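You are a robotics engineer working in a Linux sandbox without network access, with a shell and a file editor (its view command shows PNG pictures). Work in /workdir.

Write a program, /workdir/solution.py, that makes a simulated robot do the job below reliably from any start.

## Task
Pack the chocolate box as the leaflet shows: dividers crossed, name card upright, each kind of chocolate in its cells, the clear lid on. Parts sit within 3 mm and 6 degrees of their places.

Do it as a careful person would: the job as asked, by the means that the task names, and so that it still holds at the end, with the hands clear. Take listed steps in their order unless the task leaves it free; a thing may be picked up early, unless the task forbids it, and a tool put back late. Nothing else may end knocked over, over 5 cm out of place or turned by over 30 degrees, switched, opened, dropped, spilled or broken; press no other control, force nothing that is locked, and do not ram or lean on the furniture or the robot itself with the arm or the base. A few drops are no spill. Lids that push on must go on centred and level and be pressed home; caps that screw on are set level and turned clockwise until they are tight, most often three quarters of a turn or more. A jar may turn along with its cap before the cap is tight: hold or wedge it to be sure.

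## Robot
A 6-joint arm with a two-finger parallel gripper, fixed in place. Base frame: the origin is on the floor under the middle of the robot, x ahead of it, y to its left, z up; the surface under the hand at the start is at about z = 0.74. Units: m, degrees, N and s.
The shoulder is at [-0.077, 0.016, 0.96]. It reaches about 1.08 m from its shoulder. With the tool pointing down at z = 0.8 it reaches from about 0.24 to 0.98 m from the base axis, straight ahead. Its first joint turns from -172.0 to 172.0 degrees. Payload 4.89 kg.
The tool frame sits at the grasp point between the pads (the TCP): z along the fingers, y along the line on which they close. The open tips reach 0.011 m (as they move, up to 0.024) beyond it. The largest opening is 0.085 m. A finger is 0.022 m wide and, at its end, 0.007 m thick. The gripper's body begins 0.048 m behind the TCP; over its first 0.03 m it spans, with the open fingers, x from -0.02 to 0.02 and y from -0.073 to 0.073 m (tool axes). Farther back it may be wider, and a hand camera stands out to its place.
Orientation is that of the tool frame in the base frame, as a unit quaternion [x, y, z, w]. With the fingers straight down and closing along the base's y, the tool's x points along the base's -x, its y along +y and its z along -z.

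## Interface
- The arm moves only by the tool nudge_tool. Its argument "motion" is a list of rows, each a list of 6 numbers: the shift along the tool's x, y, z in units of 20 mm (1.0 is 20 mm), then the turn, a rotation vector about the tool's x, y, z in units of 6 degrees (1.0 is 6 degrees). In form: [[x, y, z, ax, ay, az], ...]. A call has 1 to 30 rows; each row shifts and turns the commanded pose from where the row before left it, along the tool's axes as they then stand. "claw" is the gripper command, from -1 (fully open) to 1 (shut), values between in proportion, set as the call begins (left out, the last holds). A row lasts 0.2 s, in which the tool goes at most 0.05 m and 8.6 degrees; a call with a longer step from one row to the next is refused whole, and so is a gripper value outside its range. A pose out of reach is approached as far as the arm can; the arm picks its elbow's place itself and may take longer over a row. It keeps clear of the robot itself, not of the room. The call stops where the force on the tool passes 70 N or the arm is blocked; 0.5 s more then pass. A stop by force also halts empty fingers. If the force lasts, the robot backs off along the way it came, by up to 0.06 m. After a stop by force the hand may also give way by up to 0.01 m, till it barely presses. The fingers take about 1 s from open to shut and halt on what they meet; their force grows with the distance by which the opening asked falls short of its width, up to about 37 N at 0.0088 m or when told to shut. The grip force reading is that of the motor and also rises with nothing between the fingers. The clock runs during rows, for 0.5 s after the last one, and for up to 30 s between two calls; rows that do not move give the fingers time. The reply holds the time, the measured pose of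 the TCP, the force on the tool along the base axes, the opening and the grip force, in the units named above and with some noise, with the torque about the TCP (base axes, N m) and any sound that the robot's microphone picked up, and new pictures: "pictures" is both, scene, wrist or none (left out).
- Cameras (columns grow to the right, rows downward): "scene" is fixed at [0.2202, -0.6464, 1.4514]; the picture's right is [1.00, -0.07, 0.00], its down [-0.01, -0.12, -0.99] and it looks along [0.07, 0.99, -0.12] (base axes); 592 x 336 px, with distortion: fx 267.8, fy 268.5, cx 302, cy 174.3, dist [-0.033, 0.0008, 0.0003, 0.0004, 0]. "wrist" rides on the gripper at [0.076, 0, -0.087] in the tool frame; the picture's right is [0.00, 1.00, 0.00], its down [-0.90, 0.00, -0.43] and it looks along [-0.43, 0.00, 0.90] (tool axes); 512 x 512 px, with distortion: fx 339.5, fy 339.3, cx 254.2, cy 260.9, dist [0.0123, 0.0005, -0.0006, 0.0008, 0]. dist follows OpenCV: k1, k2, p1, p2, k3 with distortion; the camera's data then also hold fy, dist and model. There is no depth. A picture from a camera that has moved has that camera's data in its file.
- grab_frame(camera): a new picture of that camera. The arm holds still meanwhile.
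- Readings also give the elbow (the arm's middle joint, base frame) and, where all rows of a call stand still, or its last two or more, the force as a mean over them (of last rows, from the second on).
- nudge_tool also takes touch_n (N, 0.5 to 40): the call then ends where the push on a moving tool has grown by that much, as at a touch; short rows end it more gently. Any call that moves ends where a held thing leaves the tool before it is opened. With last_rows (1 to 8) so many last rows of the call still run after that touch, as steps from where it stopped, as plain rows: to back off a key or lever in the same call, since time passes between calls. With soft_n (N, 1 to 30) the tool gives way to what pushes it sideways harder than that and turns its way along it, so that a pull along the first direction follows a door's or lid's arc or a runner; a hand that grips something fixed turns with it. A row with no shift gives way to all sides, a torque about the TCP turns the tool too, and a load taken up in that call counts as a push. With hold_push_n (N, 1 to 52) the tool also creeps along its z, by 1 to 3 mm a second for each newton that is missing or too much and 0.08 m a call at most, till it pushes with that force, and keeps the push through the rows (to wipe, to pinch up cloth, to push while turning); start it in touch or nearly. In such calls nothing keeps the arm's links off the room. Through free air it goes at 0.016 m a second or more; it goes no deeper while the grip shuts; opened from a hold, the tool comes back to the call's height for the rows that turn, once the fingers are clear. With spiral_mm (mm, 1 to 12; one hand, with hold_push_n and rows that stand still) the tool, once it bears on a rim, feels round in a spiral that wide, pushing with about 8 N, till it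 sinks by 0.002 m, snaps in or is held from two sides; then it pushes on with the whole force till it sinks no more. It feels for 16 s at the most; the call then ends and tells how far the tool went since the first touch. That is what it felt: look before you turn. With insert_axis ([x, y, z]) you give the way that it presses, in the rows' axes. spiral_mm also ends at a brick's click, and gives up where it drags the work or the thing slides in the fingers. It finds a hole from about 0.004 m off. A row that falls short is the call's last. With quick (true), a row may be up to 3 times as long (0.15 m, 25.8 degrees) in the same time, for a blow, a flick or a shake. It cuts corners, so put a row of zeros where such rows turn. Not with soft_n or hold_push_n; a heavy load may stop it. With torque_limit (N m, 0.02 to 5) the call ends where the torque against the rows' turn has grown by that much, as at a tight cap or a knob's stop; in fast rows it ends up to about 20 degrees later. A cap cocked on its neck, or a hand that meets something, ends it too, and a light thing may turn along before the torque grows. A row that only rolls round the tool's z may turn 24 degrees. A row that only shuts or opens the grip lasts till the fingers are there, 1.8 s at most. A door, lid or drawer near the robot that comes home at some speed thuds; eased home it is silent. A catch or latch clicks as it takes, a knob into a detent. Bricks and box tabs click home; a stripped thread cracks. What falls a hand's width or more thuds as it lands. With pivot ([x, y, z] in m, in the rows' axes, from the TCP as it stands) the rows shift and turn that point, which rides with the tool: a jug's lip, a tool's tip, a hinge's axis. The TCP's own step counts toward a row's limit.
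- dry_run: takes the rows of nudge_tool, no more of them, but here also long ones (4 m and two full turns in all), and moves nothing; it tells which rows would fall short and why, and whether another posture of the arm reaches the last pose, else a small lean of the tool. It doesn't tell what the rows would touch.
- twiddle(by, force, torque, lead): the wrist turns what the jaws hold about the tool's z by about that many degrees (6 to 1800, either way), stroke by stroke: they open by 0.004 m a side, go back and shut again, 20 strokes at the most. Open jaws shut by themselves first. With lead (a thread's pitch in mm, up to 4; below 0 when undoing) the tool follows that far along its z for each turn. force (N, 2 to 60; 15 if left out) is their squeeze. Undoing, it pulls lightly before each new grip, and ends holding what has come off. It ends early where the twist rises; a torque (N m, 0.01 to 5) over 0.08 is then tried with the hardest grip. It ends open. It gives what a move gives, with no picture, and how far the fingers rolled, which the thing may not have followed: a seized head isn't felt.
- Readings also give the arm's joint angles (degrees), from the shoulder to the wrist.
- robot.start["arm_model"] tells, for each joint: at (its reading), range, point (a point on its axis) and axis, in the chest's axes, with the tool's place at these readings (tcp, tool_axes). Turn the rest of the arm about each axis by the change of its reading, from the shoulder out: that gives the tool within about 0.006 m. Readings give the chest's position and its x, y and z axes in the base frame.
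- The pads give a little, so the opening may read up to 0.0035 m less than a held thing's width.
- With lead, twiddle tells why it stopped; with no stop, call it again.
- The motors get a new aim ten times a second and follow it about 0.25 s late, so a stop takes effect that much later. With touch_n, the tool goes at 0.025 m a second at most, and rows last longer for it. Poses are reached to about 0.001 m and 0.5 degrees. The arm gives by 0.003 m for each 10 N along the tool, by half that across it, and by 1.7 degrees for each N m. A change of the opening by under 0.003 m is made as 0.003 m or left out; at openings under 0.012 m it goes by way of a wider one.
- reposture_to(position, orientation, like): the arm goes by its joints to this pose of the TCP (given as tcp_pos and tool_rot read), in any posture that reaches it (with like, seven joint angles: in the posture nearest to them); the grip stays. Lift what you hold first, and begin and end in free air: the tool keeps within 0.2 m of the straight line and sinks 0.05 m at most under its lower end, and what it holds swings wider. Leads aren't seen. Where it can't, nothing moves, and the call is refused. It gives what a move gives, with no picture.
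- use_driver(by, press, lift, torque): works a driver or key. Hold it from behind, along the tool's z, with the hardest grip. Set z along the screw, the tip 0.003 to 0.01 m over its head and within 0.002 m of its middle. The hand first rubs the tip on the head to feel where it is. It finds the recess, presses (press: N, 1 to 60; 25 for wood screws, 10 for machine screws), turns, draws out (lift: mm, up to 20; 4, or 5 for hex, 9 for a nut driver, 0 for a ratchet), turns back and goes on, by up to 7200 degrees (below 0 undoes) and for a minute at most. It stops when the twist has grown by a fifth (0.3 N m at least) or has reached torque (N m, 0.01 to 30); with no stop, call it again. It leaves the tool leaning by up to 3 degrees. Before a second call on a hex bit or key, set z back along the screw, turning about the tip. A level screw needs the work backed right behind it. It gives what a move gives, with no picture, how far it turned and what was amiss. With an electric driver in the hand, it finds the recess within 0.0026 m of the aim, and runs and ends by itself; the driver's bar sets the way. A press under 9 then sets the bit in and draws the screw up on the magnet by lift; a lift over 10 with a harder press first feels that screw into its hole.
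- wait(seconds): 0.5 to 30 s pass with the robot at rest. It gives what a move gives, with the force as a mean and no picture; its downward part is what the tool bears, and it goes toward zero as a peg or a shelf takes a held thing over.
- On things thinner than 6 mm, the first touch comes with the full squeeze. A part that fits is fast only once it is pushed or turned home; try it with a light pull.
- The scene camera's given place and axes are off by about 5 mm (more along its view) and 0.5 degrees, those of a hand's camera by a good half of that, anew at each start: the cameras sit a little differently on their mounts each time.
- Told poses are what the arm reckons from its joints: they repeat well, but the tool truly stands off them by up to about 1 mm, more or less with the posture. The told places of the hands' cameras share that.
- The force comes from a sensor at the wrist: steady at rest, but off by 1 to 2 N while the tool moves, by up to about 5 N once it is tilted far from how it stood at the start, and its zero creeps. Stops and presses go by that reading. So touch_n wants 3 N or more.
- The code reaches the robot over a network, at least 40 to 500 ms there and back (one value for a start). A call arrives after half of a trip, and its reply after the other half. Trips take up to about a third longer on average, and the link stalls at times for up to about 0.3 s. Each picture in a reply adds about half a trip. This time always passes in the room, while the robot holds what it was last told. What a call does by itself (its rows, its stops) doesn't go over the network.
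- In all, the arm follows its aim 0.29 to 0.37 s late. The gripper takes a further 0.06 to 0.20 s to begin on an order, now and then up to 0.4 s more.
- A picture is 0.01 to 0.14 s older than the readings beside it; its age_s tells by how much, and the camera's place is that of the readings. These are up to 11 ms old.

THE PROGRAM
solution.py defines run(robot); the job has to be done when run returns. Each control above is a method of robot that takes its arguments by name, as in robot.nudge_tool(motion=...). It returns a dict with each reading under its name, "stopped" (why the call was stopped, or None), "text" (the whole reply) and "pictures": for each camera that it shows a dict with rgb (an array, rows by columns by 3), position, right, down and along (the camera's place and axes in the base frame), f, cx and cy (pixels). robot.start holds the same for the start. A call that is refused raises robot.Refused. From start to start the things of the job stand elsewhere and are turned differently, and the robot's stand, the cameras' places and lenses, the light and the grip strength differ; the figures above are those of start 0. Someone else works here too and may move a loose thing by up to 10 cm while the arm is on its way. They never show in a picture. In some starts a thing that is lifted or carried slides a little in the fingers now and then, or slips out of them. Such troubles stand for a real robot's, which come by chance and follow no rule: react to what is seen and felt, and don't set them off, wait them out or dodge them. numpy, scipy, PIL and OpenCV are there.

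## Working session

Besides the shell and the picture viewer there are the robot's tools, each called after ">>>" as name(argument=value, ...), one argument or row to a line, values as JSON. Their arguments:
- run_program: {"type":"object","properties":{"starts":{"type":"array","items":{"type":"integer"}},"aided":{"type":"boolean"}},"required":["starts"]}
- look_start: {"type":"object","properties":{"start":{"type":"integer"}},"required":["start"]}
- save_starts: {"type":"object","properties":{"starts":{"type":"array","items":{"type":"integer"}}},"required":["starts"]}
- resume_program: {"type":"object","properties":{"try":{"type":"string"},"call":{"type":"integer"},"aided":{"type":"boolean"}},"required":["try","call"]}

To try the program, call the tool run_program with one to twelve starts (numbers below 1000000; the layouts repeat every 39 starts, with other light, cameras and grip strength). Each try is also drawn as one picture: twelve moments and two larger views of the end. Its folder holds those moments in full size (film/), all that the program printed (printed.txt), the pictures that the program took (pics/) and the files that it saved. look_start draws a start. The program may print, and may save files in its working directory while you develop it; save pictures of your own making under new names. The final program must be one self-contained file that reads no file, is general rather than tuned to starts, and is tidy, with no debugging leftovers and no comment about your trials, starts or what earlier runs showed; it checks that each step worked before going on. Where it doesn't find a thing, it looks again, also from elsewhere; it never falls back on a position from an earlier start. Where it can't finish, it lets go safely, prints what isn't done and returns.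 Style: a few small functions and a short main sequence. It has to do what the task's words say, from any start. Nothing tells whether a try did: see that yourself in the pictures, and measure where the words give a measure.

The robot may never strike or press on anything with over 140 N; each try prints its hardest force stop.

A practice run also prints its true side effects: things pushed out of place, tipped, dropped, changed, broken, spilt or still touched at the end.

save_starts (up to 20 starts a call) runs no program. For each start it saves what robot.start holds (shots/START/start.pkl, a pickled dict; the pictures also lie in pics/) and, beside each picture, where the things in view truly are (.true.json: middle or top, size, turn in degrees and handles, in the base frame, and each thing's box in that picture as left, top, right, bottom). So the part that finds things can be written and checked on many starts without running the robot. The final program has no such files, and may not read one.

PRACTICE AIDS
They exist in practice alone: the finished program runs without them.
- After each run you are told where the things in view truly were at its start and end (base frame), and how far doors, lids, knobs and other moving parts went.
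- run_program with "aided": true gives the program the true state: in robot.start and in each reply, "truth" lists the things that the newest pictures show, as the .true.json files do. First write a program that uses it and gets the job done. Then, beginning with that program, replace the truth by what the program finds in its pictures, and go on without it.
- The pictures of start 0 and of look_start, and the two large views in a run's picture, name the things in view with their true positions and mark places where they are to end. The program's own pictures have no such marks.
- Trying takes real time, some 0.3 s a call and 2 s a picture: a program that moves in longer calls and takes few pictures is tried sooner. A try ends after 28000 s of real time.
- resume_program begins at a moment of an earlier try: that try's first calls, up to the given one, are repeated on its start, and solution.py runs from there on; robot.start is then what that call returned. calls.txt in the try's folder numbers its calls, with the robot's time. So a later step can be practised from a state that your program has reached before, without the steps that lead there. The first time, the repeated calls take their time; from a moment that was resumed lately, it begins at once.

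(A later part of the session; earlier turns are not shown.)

```bash
cd /workdir && ls && wc -l src/*.py && ls runs | tail -20
```

```text
build.py
cal1.py
cb.py
ch.py
col.py
dv.py
e1.py
e2.py
e3.py
e4.py
ed.py
geo.py
ic.py
lg.sh
lib0.py
m1.py
mm.py
mont.py
pics
runs
shapefit.py
shots
solution.py
src
start0
sv.py
t1.py
t10.py
t11.py
t12.py
t13.py
t14.py
t15.py
t16.py
t17.py
t18.py
t19.py
t2.py
t20.py
t21.py
t22.py
t23.py
t24.py
t25.py
t3.py
t4.py
t5.py
t6.py
t7.py
t8.py
t9.py
tmp
vis.py
  556 src/a_core.py
  126 src/b_find.py
  148 src/c_parts.py
  116 src/d_sweets.py
  125 src/e_scene.py
  173 src/f_pack.py
   91 src/g_lid.py
  161 src/h_fallen.py
   39 src/y_main.py
   46 src/zdev.py
 1581 total
016_start108
016_start109
016_start110
016_start111
017_start100
017_start102
017_start103
017_start104
017_start108
017_start111
017_start112
017_start113
017_start114
017_start115
017_start116
017_start117
018_start113
019_start112
019_start113
019_start116
```

```bash
cd /workdir && cat src/a_core.py src/b_find.py
```

```text
"""Pack the chocolate box in the leaflet's order: dividers, name card, chocolates, lid.

Lengths are in metres and angles in radians; poses are 4 x 4 matrices in the base frame.
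The box's frame has x along its length and y toward the name card.
"""
import cv2
import numpy as np
from numpy.linalg import inv, norm
from scipy.optimize import least_squares
from scipy.spatial import Delaunay
from scipy.spatial.transform import Rotation

MM, DEG = 0.001, np.pi / 180
TABLE = 0.74
STILL = [0.0] * 6
AXIS = np.array([0.06, 0.0, 0.96])
ARM, SIDESTEP, LINK, WRIST = 0.817, 0.134, 0.1, 0.242
MOST_STRETCH, MOST_ROLL = 0.985, 160 * DEG
CARRY = TABLE + 0.115


class Trouble(Exception):
    """A step did not work."""


class Slip(Trouble):
    """What the fingers held has left them."""


# ---------------------------------------------------------------- geometry

def pose(place=(0, 0, 0), turn=(0, 0, 0)):
    matrix = np.eye(4)
    matrix[:3, :3] = cv2.Rodrigues(np.array(turn, float))[0]
    matrix[:3, 3] = place
    return matrix


def level(x, y, z, yaw=0.0):
    return pose((x, y, z), (0, 0, yaw))


def tool_pose(place, heading, lean=0.0):
    """Fingers down, the camera looking toward `heading`; a positive lean tips it back, and lifts it."""
    return pose(place, (0, 0, heading)) @ pose(turn=(0, np.pi + lean, 0))


def put(frame, points):
    return np.asarray(points) @ frame[:3, :3].T + frame[:3, 3]


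def raised(frame, height):
    return pose((0, 0, height)) @ frame


def wrap(angle, period=2 * np.pi):
    return (angle + period / 2) % period - period / 2


def yaw_of(frame):
    return np.arctan2(frame[1, 0], frame[0, 0])


def heading_of(tool):
    return np.arctan2(-tool[0, 1], tool[1, 1])


def tilt_of(frame):
    return np.arccos(np.clip(frame[2, 2], -1, 1))


def rotation_between(first, second):
    return Rotation.from_matrix(first[:3, :3].T @ second[:3, :3]).as_rotvec()


def block(*levels):
    """Corners of a convex solid from its (half length, half width, height) levels in mm."""
    return np.array([(i * a, j * b, z) for a, b, z in levels for i in (-1, 1) for j in (-1, 1)]) * MM


def turned(*levels):
    """Corners of a round solid from its (radius, height) levels in mm."""
    angles = np.arange(20) * np.pi / 10
    return np.array([(r * np.cos(t), r * np.sin(t), z) for r, z in levels for t in angles]) * MM


# ---------------------------------------------------------------- colours

def ramp(value, low, high):
    return np.clip((value - low) / (high - low), 0, 1)


def tones(colour):
    """Redness, yellowness and lightness, all zero on the grey table."""
    red, green, blue = np.moveaxis(np.log(np.maximum(colour, 0) + 0.04), -1, 0)
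    return red - green, green - blue, red


def crimson(red, yellow, light):
    return ramp(red - yellow, 0.2, 0.9)


def maroon(red, yellow, light):
    return np.maximum(crimson(red, yellow, light), 0.8 * ramp(red, 0.12, 0.3) * ramp(light, 0, -0.4))


def scarlet(red, yellow, light):
    return crimson(red, yellow, light) * ramp(red + light, 0.6, 1.2)


def berry(red, yellow, light):
    return ramp(red - yellow, 0.2, 0.45)


def gold(red, yellow, light):
    return ramp(yellow - 1.3 * red, 0.02, 0.2) * ramp(yellow, 0.15, 0.3)


def warm(red, yellow, light):
    return ramp(yellow, 0.1, 0.28)


def ivory(red, yellow, light):
    return np.clip(light + 2.5 * np.minimum(yellow, 0.2) - 4 * np.maximum(red - 0.08, 0), -0.8, 1)


def cream(red, yellow, light):
    return ramp(yellow, 0.05, 0.14) * ramp(red, 0.34, 0.2) * ramp(light - red, -0.45, -0.1)


def paper(red, yellow, light):
    return cream(red, yellow, light) * ramp(yellow, 0.36, 0.26)


def pale(red, yellow, light):
    return ramp(light - red, -0.8, -0.25) * ramp(yellow, 0.36, 0.22) * ramp(red, 0.4, 0.25)


def plain(red, yellow, light):
    return ramp(np.hypot(red, yellow), 0.22, 0.13) * ramp(light, -1.1, -0.8)


def bare(red, yellow, light):
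    return ramp(np.hypot(red, yellow), 0.18, 0.1) * ramp(np.abs(light + 0.1), 0.4, 0.2)


def rosy(red, yellow, light):
    return ramp(red - yellow, 0.15, 0.4) * ramp(light - red, -0.9, -0.5)


def brown(red, yellow, light):
    return ramp(red + yellow, 0.17, 0.4) * ramp(yellow, 0.0, 0.09) * ramp(red, 0.08, 0.18)


def black(red, yellow, light):
    return ramp(light - red, -0.35, -0.75) * ramp(yellow, 0.32, 0.2)


def sombre(red, yellow, light):
    return np.minimum(red, 0.3) + np.clip(np.minimum(red, 0.3) - light, -0.1, 2) - 1.5 * ramp(red, 0.35, 0.8)


# ---------------------------------------------------------------- the hand

def finger_reach(width):
    return 0.0104 + np.sqrt(0.0572 ** 2 - (width / 2 - 0.0049) ** 2) - 0.043


def hand_shape(width):
    """Convex pieces of the gripper in the tool frame."""
    inner, tip = width / 2 / MM, finger_reach(width) / MM
    finger = [(11, inner, inner + 7, tip), (11, inner, inner + 13, tip - 28), (11, inner, inner + 25, tip - 36)]
    links = [(14, inner, inner + 26, tip - 36), (20, 20, max(inner + 32, 64), -52), (20, 20, max(inner + 32, 64), -78)]
    pieces = [np.array([(i * x, side * y, z) for x, *span, z in piece for y in span for i in (-1, 1)]) * MM
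              for piece in (finger, links) for side in (-1, 1)]
    return pieces + [block((20, 38, -55), (38, 45, -80), (38, 45, -150))]


def hand_points(width):
    """Points on the gripper, its camera and the wrist."""
    camera = put(pose((0.076, 0, -0.095)), block((14, 25, -14), (14, 25, 14)))
    points = [piece * (part, 1, 1) for piece in hand_shape(width) for part in (1, 0.5, 0)]
    return np.vstack(points + [camera, block((60, 60, -200), (60, 60, -290))])


def holding(height, turn, lean, width=0.02):
    """A thing's pose in the tool's frame when the fingertips are this high up its axis."""
    return inv(tool_pose((0, 0, height), turn, lean) @ pose((0, 0, -finger_reach(width))))


class Hand:
    """Moves the tool, and keeps track of the commanded pose on which the rows build."""

    def __init__(self, robot):
        self.robot = robot
        self.state = robot.start
        self.aim = self.pose
        self.heading = self.joint_heading()
        self.mount = np.eye(4)
        self.held, self.origin, self.trail = 0.0, None, []

    @property
    def pose(self):
        return pose(self.state["tcp_pos"], Rotation.from_quat(self.state["tool_rot"]).as_rotvec())

    @property
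    def width(self):
        return self.state["width"]

    def joint_heading(self):
        joints = self.state["joint angles"]
        rough = (joints[0] - joints[-1]) * DEG
        return rough + wrap(heading_of(self.aim) - rough)

    def path(self, goals, step):
        """Poses from the commanded one through the goals, a row apart, within the last joint's range."""
        poses, heading = [self.aim], self.heading
        for goal in goals:
            start, middle = poses[-1], arm_bearing(goal)
            swing = middle + wrap(heading_of(goal) - middle) - heading
            tip = rotation_between(start, level(0, 0, 0, -swing) @ goal)
            shift = goal[:3, 3] - start[:3, 3]
            count = int(max(norm(shift) / step, (abs(swing) + norm(tip)) / (8 * DEG))) + 1
            for part in np.arange(1, count + 1) / count:
                poses.append(level(0, 0, 0, swing * part) @ start @ pose(turn=tip * part))
                poses[-1][:3, 3] = start[:3, 3] + shift * part
            heading += swing
        return poses

    def send(self, poses, **options):
        rows = [[*map(float, (inv(a) @ b)[:3, 3] / 0.02), *map(float, rotation_between(a, b) / (6 * DEG))]
                for a, b in zip(poses, poses[1:])]
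        self.state = self.robot.nudge_tool(motion=rows, **options)
        self.follow(poses)
        if self.held:
            self.trail.append(self.aim[:3, 3])
        return self.state["stopped"]

    def move(self, *goals, step=0.035, **options):
        """Go through the goals; returns why the tool stopped early, or None."""
        poses = self.path(goals, step)
        for first in range(0, len(poses) - 1, 30):
            stopped = self.send(poses[first:first + 31], **options)
            self.check_hold()
            if stopped:
                return stopped
        return None

    def swivel(self, goal):
        """Turn the tool on the spot by the shortest way, carrying on after a stop."""
        for _ in range(2):
            turn = rotation_between(self.aim, goal)
            if not self.send([self.aim @ pose(turn=turn * part) for part in np.linspace(0, 1, 17)]):
                return

    def travel(self, goal):
        """Up, across and down."""
        height = max(CARRY, self.aim[2, 3], goal[2, 3])
        over = [within_reach(raised(end, height - end[2, 3])) for end in (self.aim, goal)]
        near = norm(goal[:2, 3] - self.aim[:2, 3]) < 0.02 and norm(rotation_between(self.aim, goal)) < 10 * DEG
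        stopped = self.move(*([] if near else over), goal)
        if stopped:
            raise Trouble(stopped)

    def follow(self, poses):
        """Bring the record of the commanded pose into line with a call's outcome."""
        now, self.aim = self.pose, poses[-1].copy()
        if self.state["stopped"]:
            steps = [a + (b - a) * part for a, b in zip(poses, poses[1:]) for part in np.linspace(0, 1, 60)]
            near = min(steps, key=lambda p: norm(p[:3, 3] - now[:3, 3]) + 0.05 * norm(p[:3, :3] - now[:3, :3]))
            self.aim = pose(near[:3, 3], Rotation.from_matrix(near[:3, :3]).as_rotvec())
        miss, twist = now[:3, 3] - self.aim[:3, 3], rotation_between(self.aim, now)
        if norm(self.state["contact_force"]) < 4 or self.state["stopped"]:
            self.aim = self.aim @ pose(turn=twist * (1 if norm(twist) > 1.2 * DEG else 0.04))
            self.aim[:3, 3] += miss * (1 if norm(miss) > 2.5 * MM else 0.15)
        self.heading = self.joint_heading()

    def grip(self, width):
        self.held = 0.0
        if width < 0.085 or self.width < 0.083:
            self.robot.nudge_tool(motion=[STILL] * 3, claw=float(np.clip(1 - width / 0.0425, -1, 1)))
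            self.state = self.robot.nudge_tool(motion=[STILL] * 2)

    def take(self, name, least, most):
        """Shut the fingers on a thing whose width lies between these."""
        self.grip(0)
        if not least < self.width < most:
            self.grip(self.width + 0.008)
            raise Trouble(f"the {name} is not between the fingers")
        self.held, self.origin, self.trail = self.width, self.aim, [self.aim[:3, 3]]

    def check_hold(self):
        if self.held and (self.width < self.held / 2 or "left the tool" in (self.state["stopped"] or "")):
            self.held = 0.0
            raise Slip("it slipped out of the fingers")

    def let_go(self, opening=0.009):
        self.grip(self.width + opening)
        self.rise(0.035)

    def rise(self, height):
        self.move(within_reach(raised(self.aim, height)), step=0.009)

    def lower(self, goal, force=4, step=0.003):
        """Go down to a pose or to a touch; returns how high above the pose the tool is."""
        self.move(goal, step=step, touch_n=force)
        return self.pose[2, 3] - goal[2, 3]

    def set_down(self, goal, doubt=0.005):
        """Carry what is held to about this pose, feel for the surface under it and let go."""
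        self.travel(within_reach(raised(goal, doubt + 0.015)))
        self.lower(raised(goal, -doubt), step=0.002)
        if not self.state["stopped"]:
            raise Trouble("there is nothing to set it down on")
        self.let_go()

    def press(self, force):
        self.state = self.robot.nudge_tool(motion=[STILL] * 8, hold_push_n=force)
        self.aim = self.pose

    def look_at(self, place, distance, heading=None, slant=20 * DEG):
        """A picture with a place this far below the camera and `slant` ahead of it, leaning if it is far."""
        heading = bearing(place) if heading is None else heading
        back = pose((distance * np.tan(slant) - 0.076, 0, 0.087 - distance))
        options = [tool_pose(place, heading, lean * DEG) @ back for lean in (0, -8, -16, -24)]
        self.travel(within_reach(next(filter(reachable, options), min(options, key=stretch))))
        return self.look()

    def look(self):
        self.state = self.robot.nudge_tool(motion=[STILL] * 2, pictures="wrist")
        self.check_hold()
        return View(self.state["pictures"]["wrist"], self.mount, self.pose, self.width)


def bearing(place):
    """The direction of a place from the first joint's axis."""
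    return np.arctan2(place[1] - AXIS[1], place[0] - AXIS[0])


def arm_bearing(tool):
    """The first joint's angle at this pose of the tool."""
    wrist = put(tool, (0, 0, -WRIST))
    return bearing(wrist) - np.arcsin(min(SIDESTEP / norm((wrist - AXIS)[:2]), 1))


def wrist_axes(tool):
    """The directions of the fourth and the fifth joint's axes at this pose."""
    across = level(0, 0, 0, arm_bearing(tool))[:3, 1]
    link = np.cross(tool[:3, 2], across)
    return across, link / norm(link)


def stretch(tool):
    """How much of the arm's length this pose takes."""
    across, link = wrist_axes(tool)
    return norm(put(tool, (0, 0, -WRIST)) - LINK * link - SIDESTEP * across - AXIS) / ARM


def roll_of(tool):
    """How far the last joint is from its middle at this pose."""
    return np.arccos(np.clip(-tool[:3, 0] @ wrist_axes(tool)[1], -1, 1))


def reachable(tool):
    clear_of_base = norm((put(tool, (0, 0, -WRIST)) - AXIS)[:2]) > 0.24
    return clear_of_base and stretch(tool) < MOST_STRETCH and roll_of(tool) < MOST_ROLL


def within_reach(tool):
    """The pose, drawn toward the robot as far as needed."""
    while stretch(tool) > MOST_STRETCH:
        tool = pose(level(0, 0, 0, bearing(tool[:3, 3]))[:3, 0] * -0.005) @ tool
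    return tool


# ---------------------------------------------------------------- pictures

class View:
    """A white-balanced picture with its camera, and with the gripper masked out."""

    def __init__(self, picture, mount=np.eye(4), tool=None, width=0.085):
        rgb = picture["rgb"].astype(np.float32)
        bright = rgb.max(2)
        grey = (bright > 60) & (bright < 240) & (bright - rgb.min(2) < 0.22 * bright)
        self.colour = rgb / (np.median(rgb[grey], 0) if grey.mean() > 0.01 else 128)
        self.tones = tones(cv2.GaussianBlur(self.colour, (0, 0), 0.7))
        self.lens = np.array([[picture["f"], 0, picture["cx"]], [0, picture["fy"], picture["cy"]], [0, 0, 1]])
        self.dist = np.array(picture["dist"], float)
        axes = np.array([picture["right"], picture["down"], picture["along"]]).T
        self.told = pose(picture["position"], Rotation.from_matrix(axes).as_rotvec())
        self.mount, self.tool, self.width = mount, tool, width
        self.hidden = np.zeros(bright.shape, bool)
        if tool is not None:
            self.hidden = self.covered(hand_shape(width), tool, 6)

    @property
    def camera(self):
        return self.told @ self.mount

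    def pixels(self, points):
        local = put(inv(self.camera), points)
        depth = np.maximum(local[..., 2], 0.01)
        x, y = local[..., 0] / depth, local[..., 1] / depth
        k1, k2, p1, p2 = self.dist[:4]
        r = np.minimum(x * x + y * y, 3)
        gain = 1 + k1 * r + k2 * r * r
        bent = [x * gain + 2 * p1 * x * y + p2 * (r + 2 * x * x), y * gain + 2 * p2 * x * y + p1 * (r + 2 * y * y)]
        return np.stack(bent, -1) * self.lens[[0, 1], [0, 1]] + self.lens[:2, 2]

    def rays(self, pixels):
        flat = cv2.undistortPoints(np.array(pixels, float).reshape(-1, 1, 2), self.lens, self.dist)[:, 0]
        return np.c_[flat, np.ones(len(flat))] @ self.camera[:3, :3].T

    def on_plane(self, pixels, height):
        eye, rays = self.camera[:3, 3], self.rays(pixels)
        return eye + rays * ((height - eye[2]) / np.minimum(rays[:, 2:], -0.01))

    def sample(self, pixels):
        at = np.float32(pixels)
        return cv2.remap(self.colour, at[..., 0], at[..., 1], cv2.INTER_CUBIC, borderMode=cv2.BORDER_REPLICATE)

    def covered(self, shape, frame, margin=0):
        mask = np.zeros(self.colour.shape[:2], np.uint8)
        for piece in shape:
            cv2.fillConvexPoly(mask, cv2.convexHull(np.int32(self.pixels(put(frame, piece)).round())), 1)
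        return cv2.dilate(mask, disc(margin)) > 0

    def shows(self, pixels, border=5):
        rows, columns = self.hidden.shape
        inside = np.clip(pixels, border, [columns - 1 - border, rows - 1 - border])
        return (inside == pixels).all(-1) & ~self.hidden[np.int32(inside[..., 1]), np.int32(inside[..., 0])]


class Chart:
    """How much of a colour the pictures show on a level plane, seen from straight above."""

    def __init__(self, views, colour, middle, span, cell=0.003):
        steps = np.arange(-span, span, cell)
        self.cell, self.points = cell, middle + np.stack(np.meshgrid(steps, steps, [0]), -1)[:, :, 0]
        total, count = 0, 0
        for view in views:
            pixels = np.float32(view.pixels(self.points))
            rays = self.points - view.camera[:3, 3]
            weight = view.shows(pixels) * (rays[..., 2] / norm(rays, axis=2)) ** 10
            total = total + weight * cv2.remap(colour(*view.tones), pixels[..., 0], pixels[..., 1], cv2.INTER_LINEAR)
            count = count + weight
        self.share = np.float32(np.where(count > 0, total / np.maximum(count, 1e-12), 0.3))

    def around(self, inner, outer):
        """For each place: the colour's share in a ring round it."""
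        ring = disc(round(outer / self.cell))
        hole = round(inner / self.cell)
        ring = ring - np.pad(disc(hole), len(ring) // 2 - hole) * (hole > 0)
        return cv2.filter2D(self.share, -1, np.float32(ring / ring.sum()))

    def contrast(self, shape, yaw, margin):
        """For each place: the colour's share in the shape's footprint, less that in a margin round it."""
        half = int((max(norm(piece[:, :2], axis=1).max() for piece in shape) + margin) / self.cell) + 2
        inside = np.zeros((2 * half + 1,) * 2, np.uint8)
        for piece in shape:
            corners = (put(level(0, 0, 0, yaw), piece)[:, :2] / self.cell + half) * 16
            cv2.fillConvexPoly(inside, cv2.convexHull(np.int32(corners)), 1, shift=4)
        around = cv2.dilate(inside, disc(round(margin / self.cell))) - inside
        return cv2.filter2D(self.share, -1, np.float32(inside / inside.sum() - around / around.sum()))

    def best(self, shape, yaws, weight=1):
        """The level pose in which the shape stands out most, and by how much."""
        peaks = [(*cv2.minMaxLoc(self.contrast(shape, yaw, 0.012) * weight)[1::2], yaw) for yaw in yaws]
        score, at, yaw = max(peaks)
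        return level(*self.points[at[::-1]][:2], TABLE, yaw), score


def disc(radius):
    return cv2.getStructuringElement(cv2.MORPH_ELLIPSE, (2 * radius + 1,) * 2)


def silhouette(view, shape, frame, spacing=3, screens=()):
    """Points of a shape on its outline where no screen hides it, and the outward normals there in the picture."""
    hulls = []
    for piece in [*shape, *screens]:
        pixels = view.pixels(put(frame, piece))
        order = cv2.convexHull(np.float32(pixels), returnPoints=False)[:, 0]
        along = np.roll(pixels[order], -1, 0) - pixels[order]
        length = norm(along, axis=1) + 1e-9
        hulls.append((piece[order], pixels[order], along[:, ::-1] * (1, -1) / length[:, None], length))
    found = []
    for number, (corners, _, normals, length) in enumerate(hulls[:len(shape)]):
        ends = np.cumsum(np.minimum(length, 900))
        stations = np.arange(spacing / 2, ends[-1], spacing)
        side = np.searchsorted(ends, stations)
        back = (ends[side] - stations) / np.minimum(length, 900)[side]
        points = corners[side] * back[:, None] + np.roll(corners, -1, 0)[side] * (1 - back[:, None])
        pixels = view.pixels(put(frame, points))
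        keep = view.shows(pixels)
        for _, others, outward, _ in hulls[:number] + hulls[number + 1:]:
            keep &= (((pixels + 0.4 * normals[side])[:, None] - others) * outward).sum(2).max(1) > 0
        found.append(np.c_[points, normals[side]][keep])
    found = np.vstack(found)
    return found[:, :3], found[:, 3:]


def edges_near(view, pixels, normals, colour, reach):
    """Where the colour ends along each normal, to a fraction of a pixel, and whether it does."""
    steps = np.arange(-reach - 3, reach + 3.1, 0.5)
    profile = view.sample(pixels[:, None] + steps[:, None] * normals[:, None])
    score = colour(*tones(profile))
    drop = (score[:, :-6] + score[:, 1:-5] - score[:, 5:-1] - score[:, 6:])[:, 3:-3] / 2
    best = (drop - 0.1 * np.abs(steps[6:-6]) / reach).argmax(1) + 6
    window = profile[np.arange(len(pixels))[:, None], best[:, None] + np.arange(-5, 6)]
    inner, outer = window[:, :2].mean(1, keepdims=True), window[:, -2:].mean(1, keepdims=True)
    share = ((window - outer) * (inner - outer)).sum(2) / (((inner - outer) ** 2).sum(2) + 1e-6)
    found = pixels + normals * (steps[best] + (np.clip(share, -0.1, 1.1).sum(1) - 5.5) / 2)[:, None]
    return found, (drop.max(1) > 0.2) & view.shows(found)


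def fit(views, shape, colour, place, spread, reaches=(12, 6, 3, 3), screens=()):
    """Fit a shape's outline to the pictures.

    place(numbers, view) gives the shape's pose; the numbers start at zero and may stray by about
    `spread`. Returns the numbers and the share of the outline that lies on an edge.
    """
    numbers, spread = np.zeros(len(spread)), np.array(spread)
    for reach in reaches:
        marks, expected, scale = [], 0, max(0.5, reach / 5)
        for view in views:
            frame = place(numbers * spread, view)
            points, normals = silhouette(view, shape, frame, screens=screens)
            expected += len(points)
            if len(points):
                found, good = edges_near(view, view.pixels(put(frame, points)), normals, colour, reach)
                marks.append((view, points[good], normals[good], found[good]))

        def misses(trial):
            return np.concatenate([((view.pixels(put(place(trial * spread, view), points)) - found) * normals).sum(1)
                                   for view, points, normals, found in marks])

        def costs(trial):
            miss = misses(trial) / scale
            return np.r_[scale * np.sign(miss) * np.sqrt(np.log1p(miss ** 2)), 0.5 * trial]

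        if expected < 12:
            return numbers * spread, 0.0
        numbers = least_squares(costs, numbers, max_nfev=12).x
    slack = 3.0 if np.allclose(views[0].mount, np.eye(4)) else 1.3
    return numbers * spread, (np.abs(misses(numbers)) < slack).sum() / expected


def best_of(fits):
    return max(fits, key=lambda each: each[1])


def fit_level(views, shape, colour, guess, stray=0.01, **options):
    """The pose of a thing that stands on a level surface, and how well it fits, allowing for an error in height."""
    spread = (stray, stray, 0.0003, 10 * stray)
    (x, y, _, yaw), match = fit(views, shape, colour, lambda n, _: guess @ level(*n), spread, **options)
    return guess @ level(x, y, 0, yaw), match
# ---------------------------------------------------------------- box, rack and lid

BOX = [block((88.5, 72.5, 0), (88.5, 72.5, 5.3)), block((83.7, 67.7, 0), (83.7, 67.7, 22.7))]
RACK = [block((45, 97, 0), (45, 97, 14))]
LOOP = np.array([(x, side * y, z) for x, y, *heights in ((5, 4.7, 37, 46.6), (26, 11, 37, 54), (34, 10, 40, 49))
                 for side in (-1, 1) for z in heights]) * MM
LID = [block((5, 72.3, 36.9), (5, 72.3, 37.2)), block((6, 7.5, 37), (6, 7.5, 51.5)), LOOP, LOOP * (-1, 1, 1)]


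class Thing:
    """A large thing on the table, known by its colour and outline."""

    def __init__(self, name, shape, colour, edge, height):
        self.name, self.shape, self.colour, self.edge, self.height = name, shape, colour, edge, height
        self.pose, self.first, self.moved, self.screens, self.trail = None, None, 0.0, [], []

    def fit(self, views, guess, stray=0.01, reaches=(20, 10, 5, 3)):
        return fit_level(views, self.shape, self.edge, guess, stray, reaches=reaches, screens=self.screens)

    def track(self, view):
        """Correct the pose a little from a close picture; tells whether the thing is still there."""
        frame, match = self.fit([view], self.pose, 0.0007, (6, 3, 3))
        if match > 0.6:
            self.pose = frame
        return match > 0.6

    def search(self, views):
        """The likeliest pose in these pictures, and how well it fits."""
        middle = np.mean([view.on_plane(view.lens[:2, 2], TABLE + self.height)[0] for view in views], 0)
        span = 0.6 if len(views) > 1 else min(1.25 * norm(middle - views[0].camera[:3, 3]), 0.6)
        turns = np.arange(-180, 180, 5) * DEG if self.pose is None else yaw_of(self.pose) + np.arange(-90, 90, 5) * DEG
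        guess, score = Chart(views, self.colour, middle, span).best(self.shape, turns)
        guesses = [guess] + [guess @ level(0, 0, 0, np.pi / 2)] * (self.pose is None)
        frame, match = best_of(self.fit(views, each) for each in guesses)
        return frame, min(match, 1.6 * score)

    def update(self, views, least=0.55):
        """Follow the thing to where these pictures show it; tells whether they do."""
        found = [(None, 0) if self.pose is None else self.fit(views, self.pose, 0.003, (12, 6, 3, 3))]
        if found[0][1] < 0.8:
            found.append(self.search(views))
        frame, match = best_of(found)
        if match >= least:
            self.moved = np.inf if self.pose is None else norm((frame - self.pose)[:3, 3])
            self.pose = frame
        return match >= least


def look_about(hand):
    """Pictures all round from where the hand is."""
    place = np.r_[hand.aim[:2, 3], TABLE + 0.38]
    for turn in (0, 55, 105, -55, -105):
        hand.travel(within_reach(tool_pose(place, bearing(place) + turn * DEG, -22 * DEG)))
        yield hand.look()


def close_view(hand, thing):
    view = hand.look_at(thing.pose[:3, 3], 0.25)
    if not thing.update([view]):
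        raise Trouble(f"the {thing.name} is not where it seemed to be")
    return view


def seek(hand, thing):
    """Look where a thing was last seen, then from higher up, then all round; returns a picture of it."""
    for height in (0.25, 0.42) if thing.pose is not None else ():
        view = hand.look_at(thing.pose[:3, 3], height)
        if thing.update([view]):
            return view if height < 0.3 and thing.moved < 0.02 else close_view(hand, thing)
    sightings = []
    for view in look_about(hand):
        frame, match = thing.search([view])
        if norm(frame[:2, 3]) < 1.1:
            sightings.append((match, frame[:3, 3]))
            if match > 0.7:
                break
    for _, place in sorted(sightings, key=lambda each: -each[0])[:3]:
        if thing.update([hand.look_at(place, 0.42)]):
            return close_view(hand, thing)
    raise Trouble(f"the {thing.name} is not to be seen")


def survey(hand, middle, shift=0.0):
    """Pictures of the table round a place."""
    views = []
    for radius, lean, turns in ((0.54, 0, (26, 0, -28)), (0.77, -12, (-26, -4, 20))):
        for way in bearing(middle) + np.array(turns) * DEG + shift:
            hand.travel(tool_pose(put(level(*AXIS[:2], TABLE, way), (radius, 0, 0.36)), way, lean * DEG))
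            views.append(hand.look())
    return views


def front_score(views, box):
    """How much more gold lettering the front wall shows than the back wall."""
    x, z = np.meshgrid(np.linspace(-0.03, 0.03, 60), np.linspace(0.009, 0.019, 8))
    scores = []
    for side in (-1, 1):
        view = max(views, key=lambda each: side * put(inv(box), each.camera[:3, 3])[1])
        red, yellow, _ = tones(view.sample(view.pixels(put(box, np.stack([x, x * 0 + side * 0.0677, z], -1)))))
        scores.append(np.percentile(yellow - red, 85))
    return scores[0] - scores[1]


def calibrate(hand, box):
    """Look at the box from four sides, to learn how the camera sits and which wall is the front."""
    seek(hand, box)
    views = []
    for quarter, height, slant, aside in ((0, 0.19, 20, 0.03), (1, 0.24, 34, -0.05), (2, 0.3, 8, 0.08), (3, 0.22, 34, 0)):
        heading = yaw_of(box.pose) + quarter * np.pi / 2
        middle = bearing(box.pose[:3, 3]) - 11 * DEG
        heading = middle + np.clip(wrap(heading - middle), -150 * DEG, 150 * DEG)
        place = put(level(*box.pose[:3, 3], heading), (0, aside, 0))
        views.append(hand.look_at(place, height, heading, slant * DEG))

    def place(numbers, view):
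        view.mount = pose(numbers[3:6], numbers[6:])
        return box.pose @ level(numbers[0], numbers[1], 0, numbers[2])

    spread = [0.01, 0.01, 0.1] + [0.003] * 3 + [0.35 * DEG] * 3
    numbers, _ = fit(views, box.shape, box.edge, place, spread, (20, 10, 5, 3, 3), box.screens)
    frame = [place(numbers, view) for view in views][0]
    matches = [fit([view], box.shape, box.edge, lambda *_: frame, [1], (3,), box.screens)[1] for view in views]
    front = front_score(views, frame)
    if min(matches) < 0.6 or abs(front) < 0.05:
        raise Trouble("the pictures of the box disagree")
    hand.mount, box.pose = views[0].mount, frame @ level(0, 0, 0, 0 if front > 0 else np.pi)
```

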